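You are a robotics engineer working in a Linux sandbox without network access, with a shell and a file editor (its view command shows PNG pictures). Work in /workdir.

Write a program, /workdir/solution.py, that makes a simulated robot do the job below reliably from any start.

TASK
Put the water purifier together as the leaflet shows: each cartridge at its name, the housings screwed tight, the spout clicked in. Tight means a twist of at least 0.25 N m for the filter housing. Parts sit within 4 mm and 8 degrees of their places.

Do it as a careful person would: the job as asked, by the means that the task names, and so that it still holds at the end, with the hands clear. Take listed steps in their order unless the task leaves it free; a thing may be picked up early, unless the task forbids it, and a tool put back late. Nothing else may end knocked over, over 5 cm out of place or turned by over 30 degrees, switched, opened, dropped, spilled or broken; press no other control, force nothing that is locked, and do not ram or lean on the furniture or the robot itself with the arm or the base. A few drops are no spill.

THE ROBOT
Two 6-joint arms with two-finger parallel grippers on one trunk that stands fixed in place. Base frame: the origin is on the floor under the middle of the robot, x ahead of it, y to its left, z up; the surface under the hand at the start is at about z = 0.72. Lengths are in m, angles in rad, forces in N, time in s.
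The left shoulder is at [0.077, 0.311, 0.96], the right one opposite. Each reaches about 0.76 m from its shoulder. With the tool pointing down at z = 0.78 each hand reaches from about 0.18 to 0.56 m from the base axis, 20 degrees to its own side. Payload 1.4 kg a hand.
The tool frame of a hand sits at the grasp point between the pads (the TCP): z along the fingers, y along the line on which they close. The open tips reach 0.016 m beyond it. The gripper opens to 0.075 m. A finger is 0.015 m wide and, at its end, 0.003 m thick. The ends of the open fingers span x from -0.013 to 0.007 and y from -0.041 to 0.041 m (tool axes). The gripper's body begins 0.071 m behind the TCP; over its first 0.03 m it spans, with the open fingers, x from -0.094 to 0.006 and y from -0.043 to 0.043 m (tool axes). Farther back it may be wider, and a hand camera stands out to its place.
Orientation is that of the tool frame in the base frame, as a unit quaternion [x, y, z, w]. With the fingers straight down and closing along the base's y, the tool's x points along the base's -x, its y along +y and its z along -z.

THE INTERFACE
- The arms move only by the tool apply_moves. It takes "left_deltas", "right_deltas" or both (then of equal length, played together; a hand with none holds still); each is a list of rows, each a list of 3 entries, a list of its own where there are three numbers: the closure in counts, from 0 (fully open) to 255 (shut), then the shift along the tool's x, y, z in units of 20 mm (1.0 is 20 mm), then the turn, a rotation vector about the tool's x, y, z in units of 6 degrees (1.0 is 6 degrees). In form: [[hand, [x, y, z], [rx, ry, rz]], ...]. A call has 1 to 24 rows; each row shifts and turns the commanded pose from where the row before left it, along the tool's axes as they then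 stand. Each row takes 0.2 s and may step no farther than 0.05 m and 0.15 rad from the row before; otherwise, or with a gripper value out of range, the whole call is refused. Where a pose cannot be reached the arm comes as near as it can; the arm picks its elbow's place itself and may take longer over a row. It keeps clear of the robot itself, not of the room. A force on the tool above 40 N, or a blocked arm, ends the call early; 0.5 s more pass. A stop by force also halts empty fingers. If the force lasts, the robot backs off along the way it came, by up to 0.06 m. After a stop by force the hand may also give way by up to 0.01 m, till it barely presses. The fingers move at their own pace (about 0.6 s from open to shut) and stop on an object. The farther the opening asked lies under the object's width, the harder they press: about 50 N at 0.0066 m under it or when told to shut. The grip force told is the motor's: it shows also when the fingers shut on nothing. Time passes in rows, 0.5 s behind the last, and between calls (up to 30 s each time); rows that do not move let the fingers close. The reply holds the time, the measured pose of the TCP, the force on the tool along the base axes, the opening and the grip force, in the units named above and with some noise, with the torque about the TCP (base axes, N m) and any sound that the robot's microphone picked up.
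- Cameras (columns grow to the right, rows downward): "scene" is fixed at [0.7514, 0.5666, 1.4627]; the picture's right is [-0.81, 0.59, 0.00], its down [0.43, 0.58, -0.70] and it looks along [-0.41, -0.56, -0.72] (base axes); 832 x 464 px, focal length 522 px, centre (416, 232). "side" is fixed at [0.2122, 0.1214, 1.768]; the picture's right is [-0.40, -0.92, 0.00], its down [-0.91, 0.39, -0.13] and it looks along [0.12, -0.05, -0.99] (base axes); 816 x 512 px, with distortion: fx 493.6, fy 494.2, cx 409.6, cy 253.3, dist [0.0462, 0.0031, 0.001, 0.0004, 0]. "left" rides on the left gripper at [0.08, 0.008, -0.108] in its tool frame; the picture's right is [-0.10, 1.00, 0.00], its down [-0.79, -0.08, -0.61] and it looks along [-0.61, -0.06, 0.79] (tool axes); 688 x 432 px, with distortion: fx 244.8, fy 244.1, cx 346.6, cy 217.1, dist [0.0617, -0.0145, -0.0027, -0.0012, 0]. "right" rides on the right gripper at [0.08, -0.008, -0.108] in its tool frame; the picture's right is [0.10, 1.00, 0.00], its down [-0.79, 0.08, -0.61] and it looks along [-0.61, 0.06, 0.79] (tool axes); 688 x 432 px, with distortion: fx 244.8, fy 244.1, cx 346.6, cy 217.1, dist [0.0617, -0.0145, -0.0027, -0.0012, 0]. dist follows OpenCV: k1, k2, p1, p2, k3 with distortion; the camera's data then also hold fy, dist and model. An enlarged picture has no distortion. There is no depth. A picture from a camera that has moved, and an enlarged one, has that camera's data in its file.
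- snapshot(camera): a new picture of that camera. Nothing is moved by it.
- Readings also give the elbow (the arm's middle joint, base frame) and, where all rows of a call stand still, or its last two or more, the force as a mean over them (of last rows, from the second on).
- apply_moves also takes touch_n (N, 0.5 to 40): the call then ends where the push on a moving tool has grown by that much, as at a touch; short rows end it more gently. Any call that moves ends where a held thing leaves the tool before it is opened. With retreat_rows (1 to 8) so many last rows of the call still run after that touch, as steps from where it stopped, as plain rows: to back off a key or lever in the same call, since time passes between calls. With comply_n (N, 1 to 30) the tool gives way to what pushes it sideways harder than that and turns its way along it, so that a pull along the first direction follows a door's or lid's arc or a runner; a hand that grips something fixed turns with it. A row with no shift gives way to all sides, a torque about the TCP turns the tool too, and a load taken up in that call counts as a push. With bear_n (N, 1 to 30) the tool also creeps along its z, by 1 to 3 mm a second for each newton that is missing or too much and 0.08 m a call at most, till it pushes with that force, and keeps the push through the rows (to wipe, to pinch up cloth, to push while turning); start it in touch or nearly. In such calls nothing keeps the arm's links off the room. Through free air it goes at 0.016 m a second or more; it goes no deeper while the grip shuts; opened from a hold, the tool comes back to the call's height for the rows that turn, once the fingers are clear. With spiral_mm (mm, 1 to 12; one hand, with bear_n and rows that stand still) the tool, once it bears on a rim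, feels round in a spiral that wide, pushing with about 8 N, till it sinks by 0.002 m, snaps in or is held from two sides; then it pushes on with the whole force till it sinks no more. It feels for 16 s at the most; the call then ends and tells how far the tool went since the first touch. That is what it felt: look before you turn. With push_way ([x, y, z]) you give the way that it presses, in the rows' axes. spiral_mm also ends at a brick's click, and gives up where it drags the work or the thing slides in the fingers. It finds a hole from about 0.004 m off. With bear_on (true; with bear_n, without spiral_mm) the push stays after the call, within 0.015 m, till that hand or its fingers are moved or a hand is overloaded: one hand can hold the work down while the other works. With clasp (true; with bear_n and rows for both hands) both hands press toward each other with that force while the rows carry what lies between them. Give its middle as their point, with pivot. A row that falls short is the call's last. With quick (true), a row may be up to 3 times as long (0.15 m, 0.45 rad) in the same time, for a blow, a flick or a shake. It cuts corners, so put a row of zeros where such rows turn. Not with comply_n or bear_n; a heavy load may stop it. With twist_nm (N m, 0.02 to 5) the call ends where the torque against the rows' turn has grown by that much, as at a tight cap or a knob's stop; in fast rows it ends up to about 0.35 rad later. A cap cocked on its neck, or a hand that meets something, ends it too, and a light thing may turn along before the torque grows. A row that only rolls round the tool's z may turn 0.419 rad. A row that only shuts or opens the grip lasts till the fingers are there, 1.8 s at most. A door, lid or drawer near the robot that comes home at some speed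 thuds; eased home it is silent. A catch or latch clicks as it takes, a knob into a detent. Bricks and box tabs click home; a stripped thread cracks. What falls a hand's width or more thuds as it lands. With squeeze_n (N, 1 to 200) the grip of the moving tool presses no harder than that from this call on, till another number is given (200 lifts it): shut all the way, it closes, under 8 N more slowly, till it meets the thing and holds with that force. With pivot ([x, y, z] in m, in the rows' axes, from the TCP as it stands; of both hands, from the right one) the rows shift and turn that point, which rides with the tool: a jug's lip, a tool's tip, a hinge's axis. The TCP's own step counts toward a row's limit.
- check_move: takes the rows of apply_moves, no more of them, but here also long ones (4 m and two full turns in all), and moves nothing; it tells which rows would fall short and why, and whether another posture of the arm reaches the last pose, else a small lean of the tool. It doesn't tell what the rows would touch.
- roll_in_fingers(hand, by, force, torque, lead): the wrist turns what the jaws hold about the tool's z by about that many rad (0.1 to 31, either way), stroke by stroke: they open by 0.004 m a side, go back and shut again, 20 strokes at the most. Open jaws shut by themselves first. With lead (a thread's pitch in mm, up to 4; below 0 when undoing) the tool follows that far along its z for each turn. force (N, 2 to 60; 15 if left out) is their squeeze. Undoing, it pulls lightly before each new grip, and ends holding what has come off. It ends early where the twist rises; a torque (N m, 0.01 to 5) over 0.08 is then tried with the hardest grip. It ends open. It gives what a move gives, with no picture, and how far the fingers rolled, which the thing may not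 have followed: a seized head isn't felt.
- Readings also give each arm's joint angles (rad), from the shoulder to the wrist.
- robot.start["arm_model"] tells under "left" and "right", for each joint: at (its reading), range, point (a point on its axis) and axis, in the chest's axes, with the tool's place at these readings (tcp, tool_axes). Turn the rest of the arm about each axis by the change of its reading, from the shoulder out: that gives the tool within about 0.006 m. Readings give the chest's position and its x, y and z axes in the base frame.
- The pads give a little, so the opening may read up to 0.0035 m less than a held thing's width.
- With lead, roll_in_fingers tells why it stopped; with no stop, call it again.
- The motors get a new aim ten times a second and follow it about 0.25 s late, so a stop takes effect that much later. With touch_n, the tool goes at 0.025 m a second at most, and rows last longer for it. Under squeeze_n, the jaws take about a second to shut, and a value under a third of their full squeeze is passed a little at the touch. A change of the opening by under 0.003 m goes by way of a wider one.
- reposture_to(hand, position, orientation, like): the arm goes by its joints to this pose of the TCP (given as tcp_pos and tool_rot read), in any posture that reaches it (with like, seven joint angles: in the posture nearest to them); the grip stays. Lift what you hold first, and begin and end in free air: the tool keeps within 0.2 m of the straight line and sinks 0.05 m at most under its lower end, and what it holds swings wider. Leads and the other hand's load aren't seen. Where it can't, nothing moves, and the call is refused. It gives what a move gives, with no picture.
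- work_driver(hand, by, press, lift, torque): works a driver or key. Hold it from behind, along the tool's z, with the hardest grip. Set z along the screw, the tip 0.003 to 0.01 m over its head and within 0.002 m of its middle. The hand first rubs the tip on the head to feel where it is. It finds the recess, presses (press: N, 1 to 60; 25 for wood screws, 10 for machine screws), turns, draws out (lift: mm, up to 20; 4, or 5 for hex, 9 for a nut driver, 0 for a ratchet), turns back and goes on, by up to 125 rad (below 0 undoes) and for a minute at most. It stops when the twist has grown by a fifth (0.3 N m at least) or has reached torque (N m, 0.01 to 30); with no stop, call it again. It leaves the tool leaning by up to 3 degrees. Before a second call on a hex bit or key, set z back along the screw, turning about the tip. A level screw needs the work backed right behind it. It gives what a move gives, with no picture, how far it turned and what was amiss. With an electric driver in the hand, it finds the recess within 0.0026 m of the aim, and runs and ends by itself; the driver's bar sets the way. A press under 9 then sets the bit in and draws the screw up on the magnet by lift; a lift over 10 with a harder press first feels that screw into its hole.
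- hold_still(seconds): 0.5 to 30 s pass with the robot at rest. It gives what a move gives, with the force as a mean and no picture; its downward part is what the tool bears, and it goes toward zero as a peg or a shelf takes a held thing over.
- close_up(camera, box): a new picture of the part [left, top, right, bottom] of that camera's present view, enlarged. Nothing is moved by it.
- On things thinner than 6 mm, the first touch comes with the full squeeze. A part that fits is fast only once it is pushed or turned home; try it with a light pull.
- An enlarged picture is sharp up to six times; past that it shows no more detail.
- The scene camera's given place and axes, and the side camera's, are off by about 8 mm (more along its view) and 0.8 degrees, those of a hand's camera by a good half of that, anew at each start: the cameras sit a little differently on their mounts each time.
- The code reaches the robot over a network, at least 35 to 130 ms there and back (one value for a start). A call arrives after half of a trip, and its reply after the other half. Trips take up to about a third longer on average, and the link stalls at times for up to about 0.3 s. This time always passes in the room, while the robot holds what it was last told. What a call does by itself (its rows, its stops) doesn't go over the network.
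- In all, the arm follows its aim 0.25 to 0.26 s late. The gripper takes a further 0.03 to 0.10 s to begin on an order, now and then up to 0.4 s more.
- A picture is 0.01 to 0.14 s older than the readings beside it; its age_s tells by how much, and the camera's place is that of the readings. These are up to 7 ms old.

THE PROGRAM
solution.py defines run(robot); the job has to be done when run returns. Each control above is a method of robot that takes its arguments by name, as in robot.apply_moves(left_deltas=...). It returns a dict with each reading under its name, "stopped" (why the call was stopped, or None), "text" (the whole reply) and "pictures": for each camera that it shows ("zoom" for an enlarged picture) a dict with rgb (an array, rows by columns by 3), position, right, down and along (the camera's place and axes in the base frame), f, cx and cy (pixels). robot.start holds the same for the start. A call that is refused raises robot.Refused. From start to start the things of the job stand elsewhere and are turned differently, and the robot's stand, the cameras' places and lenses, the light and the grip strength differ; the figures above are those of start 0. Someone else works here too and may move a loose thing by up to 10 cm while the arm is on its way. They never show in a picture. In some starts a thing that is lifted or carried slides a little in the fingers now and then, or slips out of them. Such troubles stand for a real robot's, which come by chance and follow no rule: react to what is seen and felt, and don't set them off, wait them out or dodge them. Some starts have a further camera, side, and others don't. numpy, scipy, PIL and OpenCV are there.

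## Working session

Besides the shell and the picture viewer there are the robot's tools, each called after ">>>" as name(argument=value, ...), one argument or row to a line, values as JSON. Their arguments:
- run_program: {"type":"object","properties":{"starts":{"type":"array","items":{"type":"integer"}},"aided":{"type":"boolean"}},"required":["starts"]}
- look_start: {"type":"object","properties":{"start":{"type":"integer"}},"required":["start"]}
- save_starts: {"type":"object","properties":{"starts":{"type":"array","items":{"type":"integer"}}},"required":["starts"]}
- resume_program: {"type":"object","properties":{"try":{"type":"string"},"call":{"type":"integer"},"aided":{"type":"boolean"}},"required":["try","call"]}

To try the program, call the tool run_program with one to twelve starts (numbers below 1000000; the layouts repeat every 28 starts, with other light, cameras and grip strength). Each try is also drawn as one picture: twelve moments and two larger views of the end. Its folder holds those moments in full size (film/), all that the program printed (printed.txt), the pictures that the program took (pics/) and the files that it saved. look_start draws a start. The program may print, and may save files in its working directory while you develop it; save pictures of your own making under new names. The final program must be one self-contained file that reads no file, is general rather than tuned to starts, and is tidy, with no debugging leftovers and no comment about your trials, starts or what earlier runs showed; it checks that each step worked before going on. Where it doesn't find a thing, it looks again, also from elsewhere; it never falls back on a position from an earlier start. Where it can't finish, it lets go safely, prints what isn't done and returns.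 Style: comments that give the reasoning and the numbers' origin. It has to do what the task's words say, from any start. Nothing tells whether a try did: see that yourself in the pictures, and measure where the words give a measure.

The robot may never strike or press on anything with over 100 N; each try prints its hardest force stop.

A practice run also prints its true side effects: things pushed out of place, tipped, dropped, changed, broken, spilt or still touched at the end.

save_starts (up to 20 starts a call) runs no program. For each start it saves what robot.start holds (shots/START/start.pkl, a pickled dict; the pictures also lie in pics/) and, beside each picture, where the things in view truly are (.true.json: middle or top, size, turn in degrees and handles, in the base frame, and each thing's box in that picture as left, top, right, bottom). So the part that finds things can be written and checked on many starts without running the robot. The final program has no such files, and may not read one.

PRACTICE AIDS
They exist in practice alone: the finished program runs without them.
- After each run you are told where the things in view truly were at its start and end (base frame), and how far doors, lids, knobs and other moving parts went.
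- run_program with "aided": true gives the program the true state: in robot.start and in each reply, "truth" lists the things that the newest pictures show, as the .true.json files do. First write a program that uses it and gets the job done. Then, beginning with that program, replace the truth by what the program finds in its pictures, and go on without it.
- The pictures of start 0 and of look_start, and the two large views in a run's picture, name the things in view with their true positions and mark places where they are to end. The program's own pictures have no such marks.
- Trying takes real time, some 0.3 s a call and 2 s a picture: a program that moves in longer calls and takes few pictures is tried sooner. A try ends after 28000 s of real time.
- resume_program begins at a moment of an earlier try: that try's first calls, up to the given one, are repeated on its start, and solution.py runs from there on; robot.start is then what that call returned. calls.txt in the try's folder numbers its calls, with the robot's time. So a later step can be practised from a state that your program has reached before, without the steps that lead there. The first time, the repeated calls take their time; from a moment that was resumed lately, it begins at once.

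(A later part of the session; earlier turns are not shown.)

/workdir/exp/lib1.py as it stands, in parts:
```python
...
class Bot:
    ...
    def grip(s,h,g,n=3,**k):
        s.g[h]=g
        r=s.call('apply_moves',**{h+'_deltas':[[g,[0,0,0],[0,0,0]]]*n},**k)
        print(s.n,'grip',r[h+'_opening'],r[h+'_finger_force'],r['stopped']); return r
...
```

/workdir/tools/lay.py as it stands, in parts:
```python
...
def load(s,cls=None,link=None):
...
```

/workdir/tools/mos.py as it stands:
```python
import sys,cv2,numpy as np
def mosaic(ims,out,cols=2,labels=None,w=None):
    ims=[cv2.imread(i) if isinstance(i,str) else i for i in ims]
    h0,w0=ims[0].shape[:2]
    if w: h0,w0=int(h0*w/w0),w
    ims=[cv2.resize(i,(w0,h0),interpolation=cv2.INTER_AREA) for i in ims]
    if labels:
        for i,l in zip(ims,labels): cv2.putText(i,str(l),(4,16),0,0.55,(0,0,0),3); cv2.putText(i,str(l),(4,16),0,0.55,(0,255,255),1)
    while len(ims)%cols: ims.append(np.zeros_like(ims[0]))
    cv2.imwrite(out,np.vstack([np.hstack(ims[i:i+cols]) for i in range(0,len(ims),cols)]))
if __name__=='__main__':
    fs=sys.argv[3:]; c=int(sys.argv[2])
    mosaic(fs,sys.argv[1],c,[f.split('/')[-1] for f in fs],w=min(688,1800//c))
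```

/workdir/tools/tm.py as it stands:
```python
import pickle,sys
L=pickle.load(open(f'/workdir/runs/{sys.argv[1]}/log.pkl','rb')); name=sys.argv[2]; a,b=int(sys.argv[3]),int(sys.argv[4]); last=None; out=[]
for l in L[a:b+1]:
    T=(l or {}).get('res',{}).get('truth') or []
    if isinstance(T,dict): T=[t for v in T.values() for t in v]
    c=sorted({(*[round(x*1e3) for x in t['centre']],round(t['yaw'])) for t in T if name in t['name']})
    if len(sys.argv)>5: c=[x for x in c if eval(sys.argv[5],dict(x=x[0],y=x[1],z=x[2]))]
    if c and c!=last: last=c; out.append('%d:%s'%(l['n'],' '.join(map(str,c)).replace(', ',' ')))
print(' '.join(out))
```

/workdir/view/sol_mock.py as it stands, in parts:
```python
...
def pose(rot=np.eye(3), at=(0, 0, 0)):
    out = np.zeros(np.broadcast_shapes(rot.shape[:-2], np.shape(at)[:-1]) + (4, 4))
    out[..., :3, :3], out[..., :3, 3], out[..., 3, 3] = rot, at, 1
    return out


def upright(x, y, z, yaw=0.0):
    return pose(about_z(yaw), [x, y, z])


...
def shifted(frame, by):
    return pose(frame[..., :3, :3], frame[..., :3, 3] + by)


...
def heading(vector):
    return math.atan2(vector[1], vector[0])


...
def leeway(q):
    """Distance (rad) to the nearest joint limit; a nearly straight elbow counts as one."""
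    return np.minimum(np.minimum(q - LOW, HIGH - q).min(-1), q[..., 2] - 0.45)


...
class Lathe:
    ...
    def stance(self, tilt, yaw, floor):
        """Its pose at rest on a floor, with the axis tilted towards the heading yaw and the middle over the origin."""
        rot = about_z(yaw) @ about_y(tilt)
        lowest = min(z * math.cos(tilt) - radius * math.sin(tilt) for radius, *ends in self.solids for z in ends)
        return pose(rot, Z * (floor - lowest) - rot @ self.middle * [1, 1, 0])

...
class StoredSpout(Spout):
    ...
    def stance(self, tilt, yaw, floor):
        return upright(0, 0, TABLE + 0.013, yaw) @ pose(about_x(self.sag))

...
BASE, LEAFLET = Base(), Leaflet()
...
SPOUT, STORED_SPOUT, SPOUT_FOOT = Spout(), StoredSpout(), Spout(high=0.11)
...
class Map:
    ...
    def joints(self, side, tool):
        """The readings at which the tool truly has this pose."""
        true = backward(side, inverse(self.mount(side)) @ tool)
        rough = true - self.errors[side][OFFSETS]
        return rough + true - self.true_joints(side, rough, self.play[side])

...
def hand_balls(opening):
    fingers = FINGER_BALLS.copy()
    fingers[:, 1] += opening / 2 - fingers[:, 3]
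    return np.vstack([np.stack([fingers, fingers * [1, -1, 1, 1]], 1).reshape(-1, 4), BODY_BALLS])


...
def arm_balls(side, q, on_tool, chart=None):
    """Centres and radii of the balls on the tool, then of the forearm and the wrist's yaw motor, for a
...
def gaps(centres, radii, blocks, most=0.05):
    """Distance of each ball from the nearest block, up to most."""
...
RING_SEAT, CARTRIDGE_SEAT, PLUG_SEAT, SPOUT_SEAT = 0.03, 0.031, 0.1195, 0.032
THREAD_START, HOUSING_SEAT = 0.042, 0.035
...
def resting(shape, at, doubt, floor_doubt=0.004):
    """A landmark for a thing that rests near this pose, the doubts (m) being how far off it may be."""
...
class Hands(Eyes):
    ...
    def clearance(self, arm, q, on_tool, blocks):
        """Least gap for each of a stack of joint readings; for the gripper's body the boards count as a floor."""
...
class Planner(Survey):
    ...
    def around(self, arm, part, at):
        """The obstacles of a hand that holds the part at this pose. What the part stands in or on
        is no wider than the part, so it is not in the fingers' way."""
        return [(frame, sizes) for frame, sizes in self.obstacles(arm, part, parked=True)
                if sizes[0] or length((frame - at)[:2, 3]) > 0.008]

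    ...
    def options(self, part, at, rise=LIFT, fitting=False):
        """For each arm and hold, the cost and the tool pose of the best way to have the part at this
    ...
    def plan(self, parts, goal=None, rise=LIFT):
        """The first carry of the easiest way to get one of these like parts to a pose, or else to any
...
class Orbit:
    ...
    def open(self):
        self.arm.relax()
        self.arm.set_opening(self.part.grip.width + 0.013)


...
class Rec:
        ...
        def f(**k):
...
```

View /workdir/runs/032_start60/film.png

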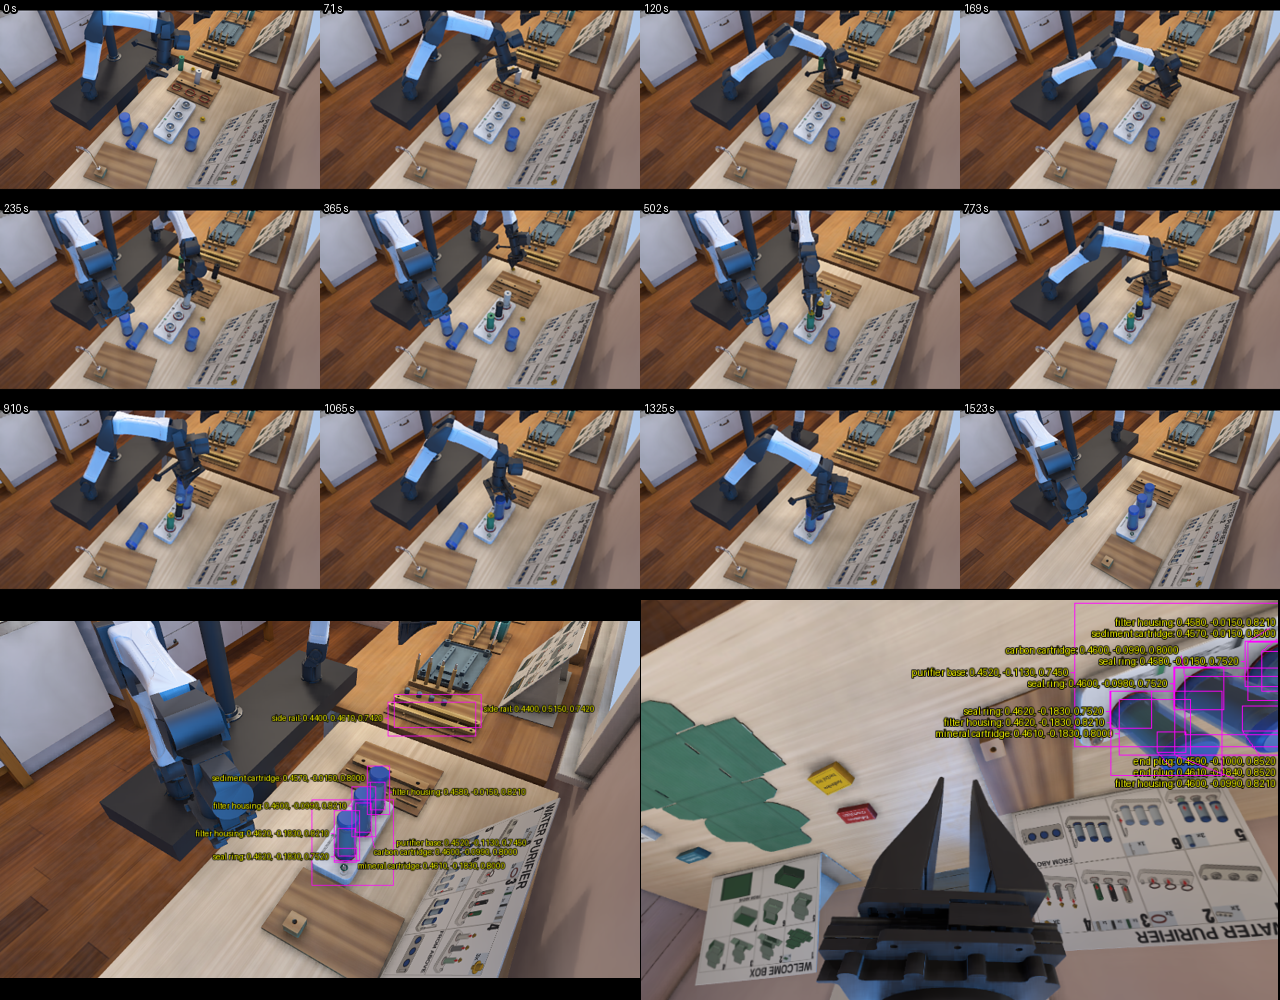

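```bash
cd /workdir; export OMP_NUM_THREADS=1; sed -n '/^class Spout/,/^class Base/p' src/20_shapes.py | head -90; tail -25 src/20_shapes.py; python3 tools/tm.py 032_start60 board 730 796 'y<-200'; python3 tools/mos.py view/a.png 2 runs/032_start60/fit_0739.jpg runs/032_start60/fit_0746.jpg runs/032_start60/fit_0755.jpg runs/032_start60/fit_0769.jpg; cat > /tmp/t13.py <<'E'
import pickle,glob,re
for d in sorted(glob.glob('/workdir/runs/03[12]_*')):
    try: N=open(d+'/notes.txt').read().split('\n'); L=pickle.load(open(d+'/log.pkl','rb'))
    except Exception: continue
    g=[int(t.split()[0]) for t in N if 'gripped spout' in t][:1]
    for n in g:
        def tr(k,name='spout'):
            T=L[k]['res'].get('truth') or []
            return [[round(x*1e3) for x in t['centre']] for t in T if name in t['name']][:1]
        h='right' if 'right_deltas' in L[n]['args'] else 'left'
        print(d[-11:],n,tr(n),tr(n+1),L[n]['res'][h+'_wrist_force'],L[n+1]['res'][h+'_wrist_force'],L[n+1]['res'][h+'_torque'],tr(n,'housing board'),tr(n+1,'housing board'),tr(n+2,'housing board'))
E
python3 /tmp/t13.py
```

```text
class Spout(Lathe):
    """Stem and sleeve on the z axis, and a tube that arches over towards -y. Only its edges
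    between the heights low and high are fitted."""

    tube, arch, shank, tail, plain = 0.004, 0.028, 0.169, 0.012, 0.75

    def __init__(self, low=-1.0, high=1.0):
        super().__init__([(0.005, 0, 0.0155), (0.00875, 0.0155, 0.048)], [0.0005, 0.0015], ANY_STEP)
        self.height, self.middle, self.reach = self.shank + self.arch + self.tube, Z * 0.12, 0.12
        self.low, self.high = low, high

    def blocks(self, at):
        return super().blocks(at) + [
            block(at, 0, 0, 0, self.shank, self.tube),
            block(at @ pose(at=-Y * self.arch), 0, self.arch, self.shank - self.tail, self.height, self.tube)]

    def balls(self):
        points = np.vstack([np.outer(np.arange(0.005, 0.05, 0.012), Z), next(self.centre_line(0.012))])
        return np.column_stack([points, [self.radius] * len(points)])

    def probes(self):
        shank = np.outer(np.arange(0.03, self.shank, 0.012), Z)
        return shank, np.vstack([circle(0.016, z, 1)[0][::2] for z in shank[::2, 2]])

    def centre_line(self, spacing):
        """Points and tangents of the tube."""
        angle = np.arange(0, math.pi, max(spacing, 0.002) / self.arch)
        out = np.stack([0 * angle, np.cos(angle), np.sin(angle)], 1)
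        top, end = Z * self.shank, Z * self.shank - Y * 2 * self.arch
        pieces = [line(Z * (self.solids[-1][2] + 0.004), top, X, spacing)[:2],
                  (top + self.arch * (out - Y), cross(X, out)), line(end, end - Z * self.tail, X, spacing)[:2]]
        return map(np.vstack, zip(*pieces))

    def edges(self, eye, spacing):
        points, tangents = self.centre_line(spacing)
        sight = eye - points
        out = unit(cross(tangents, sight))
        # Where the tube runs along the line of sight it has no clear outline.
        across = np.abs((unit(sight) * tangents).sum(1)) < 0.97
        tube = joined([((points + way * self.tube * out, tangents, way * out), ANY_STEP, across) for way in (-1, 1)])
        # The chamfered collar on top of the sleeve is its plainest feature.
        radius, top = 0.00895, self.solids[-1][2]
        collar = joined([(circle(radius - inset, top - 0.0015 + inset, spacing * 0.6), ANY_STEP, ALL) for inset in (0, 0.0015)])
        columns = [np.vstack(three) for three in zip(super().edges(eye, spacing), collar, tube)]
        points, to_tail = columns[0], Y * 2 * self.arch
        keep = (points[:, 2] > self.low) & (points[:, 2] < self.high)
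        keep &= ~pierces(eye, points, [(self.tube + 0.0005, top + 0.004, self.shank)], 0, 0.96)
        keep &= ~pierces(eye + to_tail, points + to_tail, [(self.tube + 0.001, self.shank - self.tail - 0.003, self.shank + 0.01)], 0, 0.8)
        return [column[keep] for column in columns]


class StoredSpout(Spout):
    """The spout as it comes: its stem in a square block, sagging towards the arch."""

    half_width, deep, sag = 0.02, 0.019, 0.023

    def __init__(self):
        super().__init__(low=0.02)

    def stance(self, tilt, yaw, floor):
        return upright(0, 0, TABLE + 0.013, yaw) @ pose(about_x(self.sag))

    def blocks(self, at):
        return super().blocks(at) + [block(at, self.half_width, self.half_width, -0.005, self.deep)]

    def edges(self, eye, spacing):
        sides = []
        for rot in about_x(-self.sag) @ about_z(np.arange(4) * math.pi / 2):
            ends = [rot @ [self.half_width, way * 0.9 * self.half_width, self.deep] for way in (-1, 1)]
            edge = line(*ends, rot[:, 0], spacing * 0.6)
            sides.append((edge, ANY_STEP, ~pierces(eye, edge[0], self.solids + [(self.tube, 0, self.shank)], 0, 1)))
        return [np.vstack(pair) for pair in zip(super().edges(eye, spacing), joined(sides))]


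class Base:
        return [self.placed(polygon, -1), self.placed(polygon, 1), body]


BASE, LEAFLET = Base(), Leaflet()
RING = Hoop(0.02415, [(0.0277, 0, 0.005)], [0.00075], unit([-1, 1, 0]))
PLUG = Lathe([(0.005, 0, 0.011), (0.014, 0.011, 0.0142), (0.00735, 0.0142, 0.0274)], [0.0007, 0.0003, 0.0013],
             unit([-1, -1, 2]), details=[(0.00605, 0.0274)])
HOUSING = Lathe([(0.0267, 0, 0.016), (0.0256, 0.016, 0.1158), (0.0253, 0.1158, 0.1281), (0.0221, 0.1281, 0.132)],
                [0.0002, 0, 0, 0], unit([1, 0, -1]),
                [(0.0267, 0.016), (0.0253, 0.1158), (0.0253, 0.1281), (0.0221, 0.132)])
# Its clear wall shows faintly.
HOUSING.plain = 0.78
SPOUT, STORED_SPOUT, SPOUT_FOOT = Spout(), StoredSpout(), Spout(high=0.11)


def cartridge(outline, cap=0.01794, body=0.0174, deep=0.0059, bore=0.0064):
    """Its end caps are glossy and mirror the room, so no colour step is expected at their rims."""
    marks = [(cap, 0), (cap, deep), (cap, 0.1 - deep), (cap, 0.1), (bore, 0), (bore, 0.1)]
    return Lathe([(cap, 0, deep), (body, deep, 0.1 - deep), (cap, 0.1 - deep, 0.1)], [0] * 3, outline, marks)


CARTRIDGES = {"sediment": cartridge(ANY_STEP), "carbon": cartridge(LIGHTER),
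              "mineral": cartridge(unit([1, -1, 0]))}


735:(370 -476 736 -78) 743:(364 -475 774 -79) 744:(522 -343 785 -88) 745:(522 -344 785 -88) 747:(522 -343 785 -88) 750:(523 -342 785 -88) 751:(523 -343 785 -88) 753:(523 -342 784 -88) 754:(523 -343 784 -88) 756:(525 -343 773 -90) 758:(528 -339 773 -90) 759:(530 -338 772 -90) 761:(530 -337 773 -90) 764:(531 -337 773 -90) 765:(531 -337 772 -90) 771:(535 -330 778 -88) 772:(534 -331 779 -88) 774:(534 -330 781 -88) 775:(532 -331 781 -88) 776:(532 -332 781 -88) 777:(534 -331 773 -89) 778:(534 -331 772 -89) 779:(535 -330 774 -89) 782:(536 -328 779 -88) 784:(536 -329 779 -88) 785:(536 -328 780 -88) 787:(535 -328 780 -87) 788:(536 -328 780 -88) 789:(536 -328 780 -87)
031_start28 684 [[315, -342, 834]] [[313, -342, 881]] [-0.5, -0.1, 0.2] [0.7, -1.5, -4.1] [-0.02, -0.13, 0.03] [[417, -299, 736]] [[417, -299, 736]] []
031_start29 771 [[360, -492, 834]] [[357, -490, 880]] [-0.7, 0.5, -0.4] [1.0, 0.7, -3.7] [-0.03, -0.04, -0.04] [[450, -429, 736]] [[450, -428, 736]] []
031_start30 692 [[387, -461, 834]] [[384, -460, 878]] [-0.5, 0.4, -0.3] [1.0, -1.0, -4.1] [-0.04, -0.07, 0.04] [[495, -440, 736]] [[495, -440, 736]] []
031_start32 713 [[285, -546, 834]] [[283, -544, 880]] [0.4, -0.2, 0.4] [0.4, 0.0, -3.5] [-0.04, -0.07, -0.02] [[370, -476, 736]] [[370, -476, 736]] []
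031_start33 774 [[364, -350, 834]] [[364, -350, 883]] [-0.7, 0.3, 5.0] [0.7, 0.2, -3.6] [0.02, -0.1, 0.02] [[472, -329, 736]] [[472, -329, 736]] []
031_start34 769 [[381, -334, 834]] [[379, -334, 881]] [0.8, 0.6, 0.3] [0.1, 0.3, -3.2] [0.01, -0.07, -0.01] [[477, -281, 736]] [[477, -281, 736]] [[477, -281, 736]]
031_start36 743 [[348, -322, 834]] [[346, -322, 875]] [0.0, -0.9, 4.9] [0.6, 0.6, -4.3] [0.0, -0.12, 0.03] [[450, -281, 736]] [[450, -281, 736]] [[450, -281, 736]]
031_start37 906 [[425, -471, 834]] [[422, -470, 875]] [-2.5, -0.7, 4.0] [-0.9, -0.1, -4.1] [-0.02, -0.08, 0.03] [[501, -392, 736]] [[501, -392, 736]] []
031_start39 683 [[273, -497, 834]] [[270, -494, 881]] [-0.8, -1.0, 4.7] [-0.3, 0.8, -2.9] [-0.02, -0.09, 0.05] [[373, -450, 736]] [[373, -450, 736]] [[373, -450, 736]]
032_start30 709 [[386, -461, 834]] [[384, -460, 879]] [-1.2, 1.4, -0.2] [0.2, 0.0, -3.6] [-0.03, -0.05, 0.0] [[495, -439, 736]] [[494, -439, 736]] []
032_start31 748 [[361, -351, 834]] [[359, -350, 879]] [-0.5, -0.2, -0.6] [0.6, -1.2, -5.1] [-0.02, -0.08, 0.05] [[467, -324, 736]] [[467, -324, 736]] []
032_start34 722 [[381, -334, 834]] [[376, -333, 877]] [0.7, -0.4, 5.7] [0.1, 0.2, -3.6] [-0.06, -0.06, -0.01] [[477, -281, 736]] [[477, -281, 736]] [[477, -281, 736]]
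032_start41 861 [[270, -452, 834]] [[269, -451, 881]] [0.6, -0.9, -0.8] [0.9, -0.8, -4.6] [-0.03, -0.04, 0.03] [[350, -377, 736]] [[350, -377, 736]] []
032_start56 722 [[315, -343, 834]] [[315, -343, 882]] [-1.4, -0.2, 0.9] [0.0, -1.3, -4.3] [-0.03, -0.09, -0.02] [[417, -299, 736]] [[417, -299, 736]] []
032_start57 916 [[361, -493, 834]] [[360, -492, 880]] [-0.9, 0.5, 0.2] [-0.1, -0.1, -2.8] [-0.02, -0.04, 0.01] [[450, -429, 736]] [[450, -429, 736]] []
032_start60 742 [[285, -546, 834]] [[280, -544, 876]] [-0.8, 0.3, 3.8] [-1.1, 0.0, -6.9] [-0.16, 0.09, -0.02] [[370, -476, 736]] [[364, -475, 774]] [[522, -343, 785]]
032_start61 697 [[364, -350, 834]] [[360, -350, 879]] [0.7, -0.1, 3.6] [0.3, 1.1, -4.2] [0.02, -0.06, -0.01] [[472, -329, 736]] [[472, -329, 736]] []
032_start67 826 [[273, -497, 834]] [[271, -495, 881]] [1.0, -0.1, -0.4] [0.0, 0.3, -3.9] [-0.02, -0.03, -0.04] [[373, -449, 736]] [[373, -449, 736]] [[373, -449, 736]]
032_start68 863 [[316, -434, 834]] [[313, -432, 878]] [-0.3, 0.5, 4.0] [-0.1, 0.1, -3.6] [-0.01, -0.1, 0.05] [[425, -428, 736]] [[425, -428, 736]] [[425, -428, 736]]
032_start91 700 [[297, -447, 834]] [[296, -446, 880]] [-1.9, 0.2, 4.0] [0.0, -0.2, -4.3] [-0.01, -0.08, 0.06] [[389, -387, 736]] [[389, -387, 736]] [[389, -387, 736]]
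```

View /workdir/view/a.png

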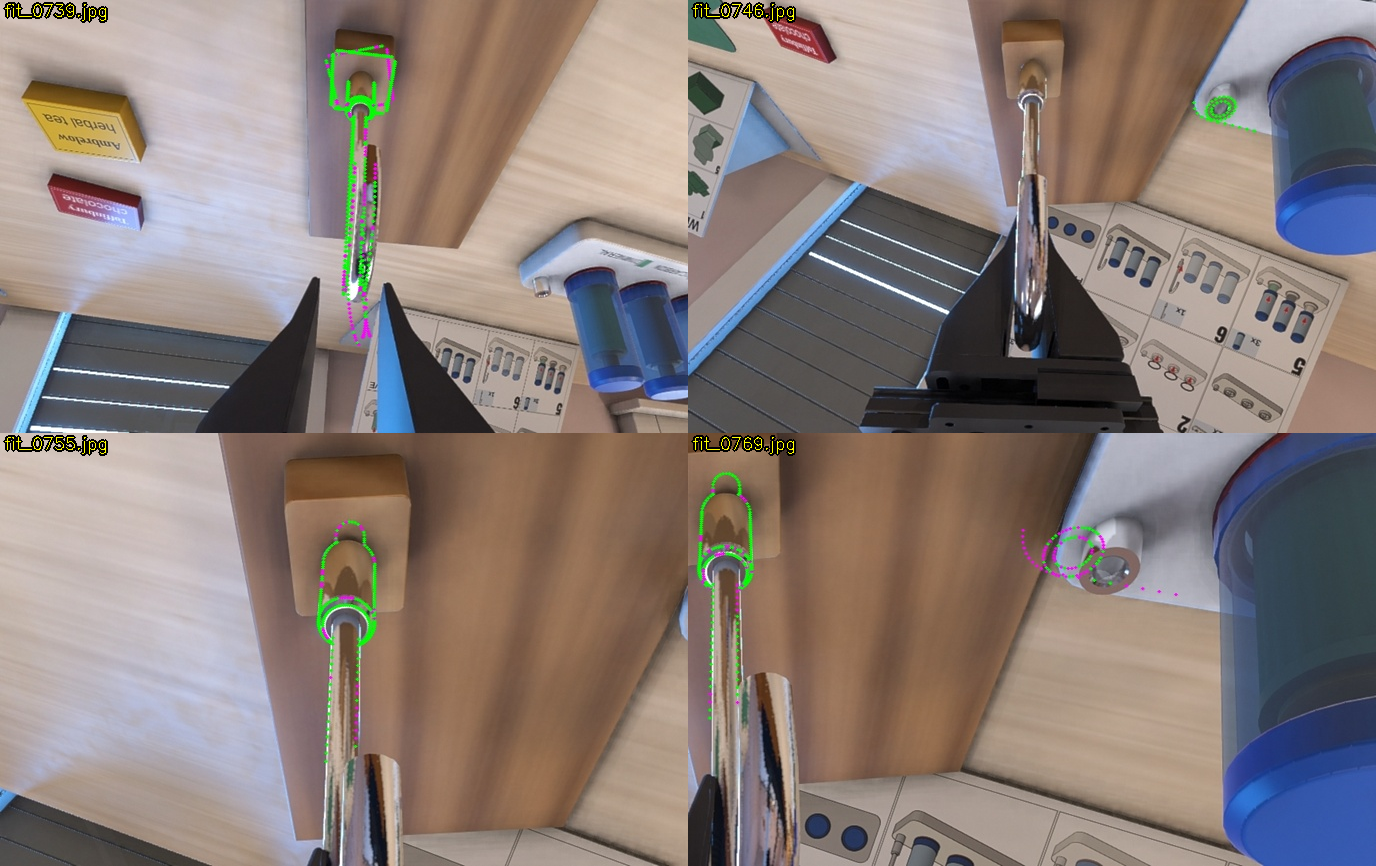

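```bash
cd /workdir; export OMP_NUM_THREADS=1; grep -h "PLAN spout" runs/030_start10/notes.txt runs/029_start10/notes.txt runs/028_start10/notes.txt; grep -h "leaflet" runs/032_start38/notes.txt | tail -2;  grep -h "PLAN housing" runs/032_start38/notes.txt | tail -3; cat > /tmp/t14.py <<'E'
exec(open('/workdir/tools/lay.py').read())
def fill(J):
    for k in range(3):
        for parts,h in ((J.rings,RING_SEAT),(J.cartridges,CARTRIDGE_SEAT),(J.plugs,PLUG_SEAT),(J.housings,HOUSING_SEAT)): parts[k].mark=None; parts[k].seat=upright(*BASE.necks[k],h)
J=load(38); fill(J); p=J.spout; print(p.mark.pose[:3,3],np.degrees(heading(p.mark.pose[:3,0])),J.base.mark.pose[:3,3])
goal=J.base.mark.pose@upright(*BASE.socket,SPOUT_SEAT)
print(np.degrees(p.grip.leans).round(), p.grip.holds[:,1,0].round()); print('fit',p.grip.fitting_costs)
for at in (p.mark.pose,shifted(STORED_SPOUT.stance(0,np.radians(-105),0),[.286,-.319,0])):
  p.mark=resting(p.shape,at,.002)
  for J.brush in (0,.008):
    print('take',J.brush,J.options(p,at)[0]); print('put',J.options(p,goal,.04,True)[0])
  try: J.plan([p],goal,.04)
  except Trouble as t: print(t)
arm=J.arms[1]; tools=at@p.grip.holds
for s in (0,Z*.04,Z*.075,-tools[:,:3,2]*.075):
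    q=J.chart.joints(-1,shifted(tools,s)); hb=hand_balls(.016); print('lee',leeway(q).round(2),'\ncl',(J.clearance(arm,q,hb,J.around(arm,p,at))*1e3).round())
print(J.chart.joints(-1,tools).round(2))
E
python3 /tmp/t14.py; sed -n '/def slide/,/def fit/p' src/30_view.py
```

```text
791 PLAN spout 3.721 right 25 True [0.49  0.029 0.752] 1 0
23 PLAN spout 1.869 right 25 True [0.492 0.029 0.752] 1 0
185 PLAN spout 2.019 right 25 True [0.492 0.029 0.752] 1 0
818 leaflet 0.76 [ 0.58  -0.056  0.72 ] -1.623
818 leaflet 0.76 [ 0.58  -0.056  0.72 ] -1.623
522 PLAN housing 0.2585 left 20 True [0.367 0.088 0.76 ] 0 1 0
625 PLAN housing 5.387 left -60 False [0.42  0.192 0.72 ] 35 1 0
641 PLAN housing 0.2898 left 20 True [0.298 0.137 0.76 ] 0 1 0
[ 0.28 -0.32  0.73] -103.02121981971374 [0.37 0.07 0.72]
[ 0.  0. 10. 10. 20. 20. 25. 25. 30. 30. 40. 40. 50. 50.] [ 1. -1.  1. -1.  1. -1.  1. -1.  1. -1.  1. -1.  1. -1.]
fit [0.3   inf 0.    inf 0.05 0.85 0.5  0.7   inf  inf  inf  inf  inf  inf]
take 0 [[ inf  inf  inf  inf  inf  inf  inf  inf  inf  inf  inf  inf  inf  inf]
 [ inf 0.17  inf 0.15  inf 0.19  inf 0.23  inf 0.27  inf 0.43  inf  inf]]
put [[ inf  inf  inf  inf  inf  inf  inf  inf  inf  inf  inf  inf  inf  inf]
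 [ inf  inf  inf  inf  inf  inf  inf 2.97  inf  inf  inf  inf  inf  inf]]
take 0.008 [[ inf  inf  inf  inf  inf  inf  inf  inf  inf  inf  inf  inf  inf  inf]
 [ inf 0.16  inf 0.14  inf 0.16  inf 0.19  inf 0.22  inf 0.31  inf  inf]]
put [[ inf  inf  inf  inf  inf  inf  inf  inf  inf  inf  inf  inf  inf  inf]
 [ inf  inf  inf  inf  inf  inf  inf 2.96  inf  inf  inf  inf  inf  inf]]
0 PLAN spout 3.202 right 25 True [0.491 0.03  0.752] 0 1 0
take 0 [[ inf  inf  inf  inf  inf  inf  inf  inf  inf  inf  inf  inf  inf  inf]
 [ inf 0.17  inf 0.15  inf 0.17  inf 0.2   inf 0.24  inf 0.43  inf  inf]]
put [[ inf  inf  inf  inf  inf  inf  inf  inf  inf  inf  inf  inf  inf  inf]
 [ inf  inf  inf  inf  inf  inf  inf 2.97  inf  inf  inf  inf  inf  inf]]
take 0.008 [[ inf  inf  inf  inf  inf  inf  inf  inf  inf  inf  inf  inf  inf  inf]
 [ inf 0.16  inf 0.13  inf 0.15  inf 0.17  inf 0.2   inf 0.31  inf  inf]]
put [[ inf  inf  inf  inf  inf  inf  inf  inf  inf  inf  inf  inf  inf  inf]
 [ inf  inf  inf  inf  inf  inf  inf 2.96  inf  inf  inf  inf  inf  inf]]
0 PLAN spout 3.176 right 25 True [0.491 0.03  0.752] 0 1 0
lee [-0.82  0.68 -0.85  0.74 -0.88  0.59 -0.89  0.52 -0.91  0.44 -0.93  0.29 -0.96  0.14] 
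cl [ 50.  50.  50.  45.  50.  32.  50.  27.  50.  23.  50.  11.  50. -11.]
lee [-0.82  0.51 -0.85  0.65 -0.88  0.72 -0.89  0.65 -0.91  0.58 -0.93  0.44 -0.96  0.3 ] 
cl [50. 50. 50. 44. 50. 31. 50. 26. 50. 22. 50. 17. 50. 14.]
lee [-0.82  0.37 -0.85  0.51 -0.88  0.65 -0.89  0.72 -0.91  0.71 -0.93  0.57 -0.96  0.43] 
cl [50. 50. 50. 48. 50. 31. 50. 26. 50. 22. 50. 16. 50. 13.]
lee [-0.81  0.37 -0.86  0.5  -0.89  0.62 -0.91  0.67 -0.92  0.61 -0.95  0.45 -0.97  0.31] 
cl [ 50.  50.  50.  35.  50.   6.  50.  -3.  50. -12.  50. -23.  50. -29.]
[[-0.03 -0.28  2.45  0.9   1.54 -2.88]
 [-0.1   0.03  2.17  0.86  1.54  0.2 ]
 [-0.06 -0.12  2.3   1.05  1.51 -2.91]
 [-0.08 -0.13  2.32  0.71  1.57  0.21]
 [-0.09  0.05  2.16  1.21  1.48 -2.94]
 [-0.05 -0.3   2.47  0.55  1.61  0.23]
 [-0.1   0.13  2.09  1.28  1.47 -2.95]
 [-0.04 -0.39  2.54  0.48  1.63  0.24]
 [-0.11  0.21  2.02  1.36  1.46 -2.97]
 [-0.02 -0.47  2.61  0.41  1.66  0.24]
 [-0.12  0.38  1.88  1.52  1.45 -2.99]
 [ 0.02 -0.65  2.76  0.26  1.72  0.25]
 [-0.13  0.54  1.75  1.67  1.44 -3.02]
 [ 0.08 -0.83  2.91  0.12  1.79  0.25]]
    def slide(self, shape, at, reach, blockers=(), steps_out=8):
        """Shift the shape across the picture, by up to reach (m), to where its edges fit best.

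        Returns the pose and a score between -1 and 1.
        """
        _, pixels, across, steps = self.outline(shape, at, blockers, 2)
        if len(pixels) < 8:
            return at, 0.0
        depth = carry(at, shape.middle)[2]
        pitch = max(1.0, reach * self.f / depth / steps_out)
        ticks = np.arange(-steps_out, steps_out + 1) * pitch
        shifts = np.stack(np.meshgrid(ticks, ticks), -1).reshape(-1, 2)
        shifts = shifts[np.hypot(*shifts.T) <= reach * self.f / depth + 1]
        spots, gap = np.float32(pixels + shifts[:, None]), np.float32(across * max(1.2, pitch))
        rise = np.subtract(*np.split(self.probe(np.vstack([spots + gap, spots - gap]), 0.7 * pitch), 2))
        scores = np.clip(expected_part(rise, steps) / 0.15, -1, 1).mean(1)
        best = scores.argmax()
        return shifted(at, np.append(shifts[best] * depth / self.f, 0)), float(scores[best])

    def fit(self, shape, guess, spread, blockers=(), reaches=(4, 3, 2, 2)):
```

```bash
cd /workdir; export OMP_NUM_THREADS=1; cat > /tmp/t15.py <<'E'
exec(open('/workdir/tools/lay.py').read())
def fill(J):
    for k in range(3):
        for parts,h in ((J.rings,RING_SEAT),(J.cartridges,CARTRIDGE_SEAT),(J.plugs,PLUG_SEAT),(J.housings,HOUSING_SEAT)): parts[k].mark=None; parts[k].seat=upright(*BASE.necks[k],h)
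J=load(38); fill(J); p=J.spout
print([(f[:3,3].round(3),s) for f,s in J.fixtures])
goal=J.base.mark.pose@upright(*BASE.socket,SPOUT_SEAT); tools=goal@p.grip.holds[:10]
for arm in J.arms:
  print(arm.name); print(J.chart.joints(arm.side,tools).round(2))
  for s in (0,Z*.04,Z*.075,-tools[:,:3,2]*.075):
    q=J.chart.joints(arm.side,shifted(tools,s)); hb=hand_balls(.016); g=gaps(*arm_balls(arm.side,q,hb,J.chart),J.around(arm,p,goal))
    print('lee',leeway(q).round(2),'cl',(J.clearance(arm,q,hb,J.around(arm,p,goal))*1e3).round(),g.argmin(1))
E
python3 /tmp/t15.py; sed -n '/^class Leaflet/,/^BASE, LEAF/p' src/20_shapes.py; grep -n "leaflet" runs/032_start38/notes.txt runs/031_start38/notes.txt runs/030_start10/notes.txt | cut -c1-100
```

```text
[(array([ 0.62, -0.06,  0.7 ]), (0.21, 0.04, -0.02, 0.302, 0.004))]
left
[[ 0.6   1.2   0.26  1.7   1.55 -1.57]
 [ 0.45  1.21  0.26  1.69  1.56  1.42]
 [ 0.55  1.2   0.26  1.71  1.38 -1.63]
 [ 0.51  1.2   0.26  1.69  1.73  1.47]
 [ 0.49  1.2   0.26  1.74  1.21 -1.69]
 [ 0.56  1.2   0.26  1.69  1.9   1.53]
 [ 0.46  1.21  0.26  1.75  1.12 -1.73]
 [ 0.59  1.2   0.26  1.7   1.99  1.56]
 [ 0.43  1.22  0.26  1.77  1.04 -1.77]
 [ 0.62  1.21  0.26  1.71  2.08  1.59]]
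lee [-0.19 -0.19 -0.19 -0.19 -0.2  -0.19 -0.22 -0.19 -0.24 -0.19] cl [18.  8. 15. 11. 10. 14.  7. 15.  4. 15.] [3 0 3 0 1 0 1 0 1 0]
lee [-0.23 -0.23 -0.24 -0.22 -0.27 -0.23 -0.29 -0.23 -0.31 -0.24] cl [34. 28. 30. 29. 27. 30. 26. 30. 25. 31.] [1 0 1 0 1 0 1 0 1 0]
lee [-0.29 -0.28 -0.3  -0.28 -0.33 -0.28 -0.34 -0.29 -0.36 -0.3 ] cl [50. 50. 50. 50. 50. 50. 50. 50. 50. 50.] [25 25 25 25 25 25 25 25 25 25]
lee [-0.29 -0.28 -0.3  -0.28 -0.33 -0.29 -0.35 -0.3  -0.38 -0.32] cl [50. 50. 50. 50. 50. 50. 50. 48. 48. 46.] [25 25 25 25 25 25 25  0  1  0]
right
[[ 0.63  1.23  0.21  1.65  1.53  2.85]
 [ 0.68  1.27  0.21  1.61  1.53 -0.25]
 [ 0.65  1.24  0.21  1.8   1.58  2.87]
 [ 0.66  1.24  0.21  1.47  1.48 -0.26]
 [ 0.67  1.27  0.21  1.95  1.63  2.9 ]
 [ 0.65  1.12  0.42  1.21  1.42 -0.26]
 [ 0.67  1.29  0.21  2.02  1.65  2.92]
 [ 0.64  0.93  0.81  0.93  1.39 -0.26]
 [ 0.68  1.31  0.21  2.08  1.67  2.93]
 [ 0.63  0.81  1.03  0.74  1.36 -0.25]]
lee [-0.79 -0.24 -0.81 -0.24 -0.84 -0.03 -0.86  0.36 -0.87  0.58] cl [24. 10.  5.  6. 16. 22. 24. 22. 29. 23.] [ 3  8  3  2  5  0  7  0 24  0]
lee [-0.79 -0.24 -0.81 -0.24 -0.84 -0.24 -0.86  0.1  -0.87  0.41] cl [39. 35. 22. 25. 32. 39. 45. 48. 50. 48.] [ 1  2  1  0  1  0  3  0 25  0]
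lee [-0.79 -0.24 -0.81 -0.24 -0.84 -0.24 -0.86 -0.24 -0.87  0.18] cl [50. 50. 47. 50. 50. 50. 50. 50. 50. 50.] [25 25  1 25 25 25 25 25 25 25]
lee [-0.79 -0.24 -0.82 -0.24 -0.85 -0.24 -0.87  0.33 -0.89  0.62] cl [50. 50. 41. 50. 41. 50. 50. 50. 50. 50.] [25 25  1 25  1 25 25 25 25 25]
class Leaflet:
    """An A3 sheet that leans back on a stand; origin in the middle of its lower edge, y to the back."""

    sheet, radius = pose(about_x(-0.468)), 0.2

    def blocks(self, at):
        return [block(at @ self.sheet @ pose(at=Y * 0.04), 0.21, 0.04, -0.02, 0.302, 0.004)]

    def probes(self):
        """The drawings of its two rows of panels; its blank lower strip and the table beside it."""
        drawings = [[x + dx, 0, z] for x in (-0.152, -0.051, 0.051, 0.152) for dx in (-0.025, 0, 0.025)
                    for z in (0.055, 0.08, 0.19)]
        blank = [[x, 0, z] for x in (-0.235, 0.235) for z in (0.03, 0.055, 0.08)] + [
            [x, 0, z] for x in (-0.03, 0.07, 0.13, 0.17) for z in (0.022, 0.115)]
        return carry(self.sheet, drawings), np.vstack([carry(self.sheet, blank), line([-0.2, -0.02, 0], [0.2, -0.02, 0], Z, 0.04)[0]])


class Fingers:
    """Both fingers in the tool frame; y counts outwards from a finger's pad."""

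    outer = np.array([[0.006, 0.002, 0.0145], [0.006, 0.007, -0.0123], [0.0061, 0.0224, -0.0488]])
    inner = np.array([[-0.0023, -0.0002, 0.0156], [-0.0122, -0.0004, 0.0069], [-0.0428, 0.0013, -0.0287]])
    end = np.array([[0.005, 0.0003, 0.0154], [0.005, 0.0013, 0.0154]])
    root = np.array([[0.006, 0.0245, -0.062], [0.006, 0.0245, -0.072], [-0.03, 0.024, -0.08], [-0.08, 0.002, -0.062]])
    middle = np.zeros(3)

    def __init__(self, opening):
        self.opening = opening

    def distance(self, eye):
        return length(eye)

    def placed(self, points, way):
        return (points + Y * self.opening / 2) * [1, way, 1]

    def edges(self, eye, spacing):
        parts = []
        for way in (-1, 1):
            for points, normal in ((self.outer, Y * way), (self.inner, -X - Y * way), (self.end, Z)):
                points = self.placed(points, way)
                for start, end in zip(points, points[1:]):
                    dense = spacing if normal is not Z else 0.0003
                    parts.append((line(start, end, unit(normal), dense), LIGHTER, ALL))
        return joined(parts)

    def outlines(self):
        """Polygons that cover the hand as its camera sees it."""
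        polygon = np.vstack([self.end, self.outer, self.root, self.inner[::-1]])
        body = np.array([[0.006, -0.05, -0.058], [0.006, 0.05, -0.058], [0.006, 0.05, -0.13], [0.006, -0.05, -0.13]])
        return [self.placed(polygon, -1), self.placed(polygon, 1), body]


BASE, LEAFLET = Base(), Leaflet()
runs/032_start38/notes.txt:2:18 leaflet 0.6426 [ 0.584 -0.048  0.72 ] -1.623
runs/032_start38/notes.txt:123:29 leaflet 0.6475 [ 0.58  -0.056  0.72 ] -1.623
runs/032_start38/notes.txt:234:54 leaflet 0.6958 [ 0.58  -0.052  0.72 ] -1.623
runs/032_start38/notes.txt:242:54 leaflet 0.6984 [ 0.58  -0.056  0.72 ] -1.623
runs/032_start38/notes.txt:958:755 leaflet 0.7673 [ 0.584 -0.04   0.72 ] -1.623
runs/032_start38/notes.txt:959:755 leaflet 0.7673 [ 0.584 -0.04   0.72 ] -1.623
runs/032_start38/notes.txt:995:776 leaflet 0.7633 [ 0.584 -0.036  0.72 ] -1.623
runs/032_start38/notes.txt:996:776 leaflet 0.7633 [ 0.584 -0.036  0.72 ] -1.623
runs/032_start38/notes.txt:1033:797 leaflet 0.7406 [ 0.588 -0.056  0.72 ] -1.676
runs/032_start38/notes.txt:1034:797 leaflet 0.7406 [ 0.588 -0.056  0.72 ] -1.676
runs/032_start38/notes.txt:1074:818 leaflet 0.76 [ 0.58  -0.056  0.72 ] -1.623
runs/032_start38/notes.txt:1075:818 leaflet 0.76 [ 0.58  -0.056  0.72 ] -1.623
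runs/031_start38/notes.txt:2:18 leaflet 0.6396 [ 0.584 -0.048  0.72 ] -1.623
runs/031_start38/notes.txt:79:20 leaflet 0.6489 [ 0.58  -0.048  0.72 ] -1.623
runs/031_start38/notes.txt:329:167 leaflet 0.6411 [ 0.584 -0.06   0.72 ] -1.623
runs/031_start38/notes.txt:395:171 leaflet 0.6459 [ 0.58  -0.052  0.72 ] -1.623
runs/031_start38/notes.txt:645:333 leaflet 0.6409 [ 0.58  -0.048  0.72 ] -1.623
runs/031_start38/notes.txt:677:333 leaflet 0.6414 [ 0.58  -0.048  0.72 ] -1.623
runs/031_start38/notes.txt:880:419 leaflet 0.6381 [ 0.58 -0.06  0.72] -1.623
runs/031_start38/notes.txt:924:421 leaflet 0.6385 [ 0.58 -0.06  0.72] -1.623
runs/031_start38/notes.txt:1028:446 leaflet 0.683 [ 0.58  -0.052  0.72 ] -1.623
runs/031_start38/notes.txt:1125:454 leaflet 0.683 [ 0.58  -0.052  0.72 ] -1.623
runs/031_start38/notes.txt:1149:473 leaflet 0.7034 [ 0.58  -0.052  0.72 ] -1.623
runs/031_start38/notes.txt:1162:473 leaflet 0.7027 [ 0.58  -0.052  0.72 ] -1.623
runs/031_start38/notes.txt:1244:536 leaflet 0.6433 [ 0.58 -0.06  0.72] -1.623
runs/031_start38/notes.txt:1288:538 leaflet 0.6394 [ 0.58  -0.052  0.72 ] -1.623
runs/031_start38/notes.txt:1370:563 leaflet 0.6869 [ 0.58  -0.052  0.72 ] -1.623
runs/031_start38/notes.txt:1467:572 leaflet 0.6869 [ 0.58  -0.052  0.72 ] -1.623
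runs/031_start38/notes.txt:1491:591 leaflet 0.7076 [ 0.58  -0.056  0.72 ] -1.623
runs/031_start38/notes.txt:1540:595 leaflet 0.7076 [ 0.58  -0.056  0.72 ] -1.623
runs/031_start38/notes.txt:1566:614 leaflet 0.6456 [ 0.58 -0.06  0.72] -1.623
runs/031_start38/notes.txt:1598:614 leaflet 0.6436 [ 0.58 -0.06  0.72] -1.623
runs/031_start38/notes.txt:1682:638 leaflet 0.6462 [ 0.58 -0.06  0.72] -1.623
runs/031_start38/notes.txt:1724:640 leaflet 0.6467 [ 0.588 -0.06   0.72 ] -1.676
runs/031_start38/notes.txt:1808:665 leaflet 0.6928 [ 0.58 -0.06  0.72] -1.623
runs/031_start38/notes.txt:1821:665 leaflet 0.6928 [ 0.58 -0.06  0.72] -1.623
runs/030_start10/notes.txt:1:18 leaflet 0.6405 [ 0.584 -0.048  0.72 ] -1.623
runs/030_start10/notes.txt:69:18 leaflet 0.6424 [ 0.58  -0.056  0.72 ] -1.623
runs/030_start10/notes.txt:305:162 leaflet 0.6386 [ 0.58  -0.056  0.72 ] -1.623
runs/030_start10/notes.txt:400:170 leaflet 0.6459 [ 0.588 -0.06   0.72 ] -1.676
runs/030_start10/notes.txt:536:195 leaflet 0.7029 [ 0.58  -0.056  0.72 ] -1.623
runs/030_start10/notes.txt:549:195 leaflet 0.7016 [ 0.58  -0.056  0.72 ] -1.623
runs/030_start10/notes.txt:1212:910 leaflet 0.7291 [ 0.584 -0.056  0.72 ] -1.676
runs/030_start10/notes.txt:1213:910 leaflet 0.7291 [ 0.584 -0.056  0.72 ] -1.676
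```

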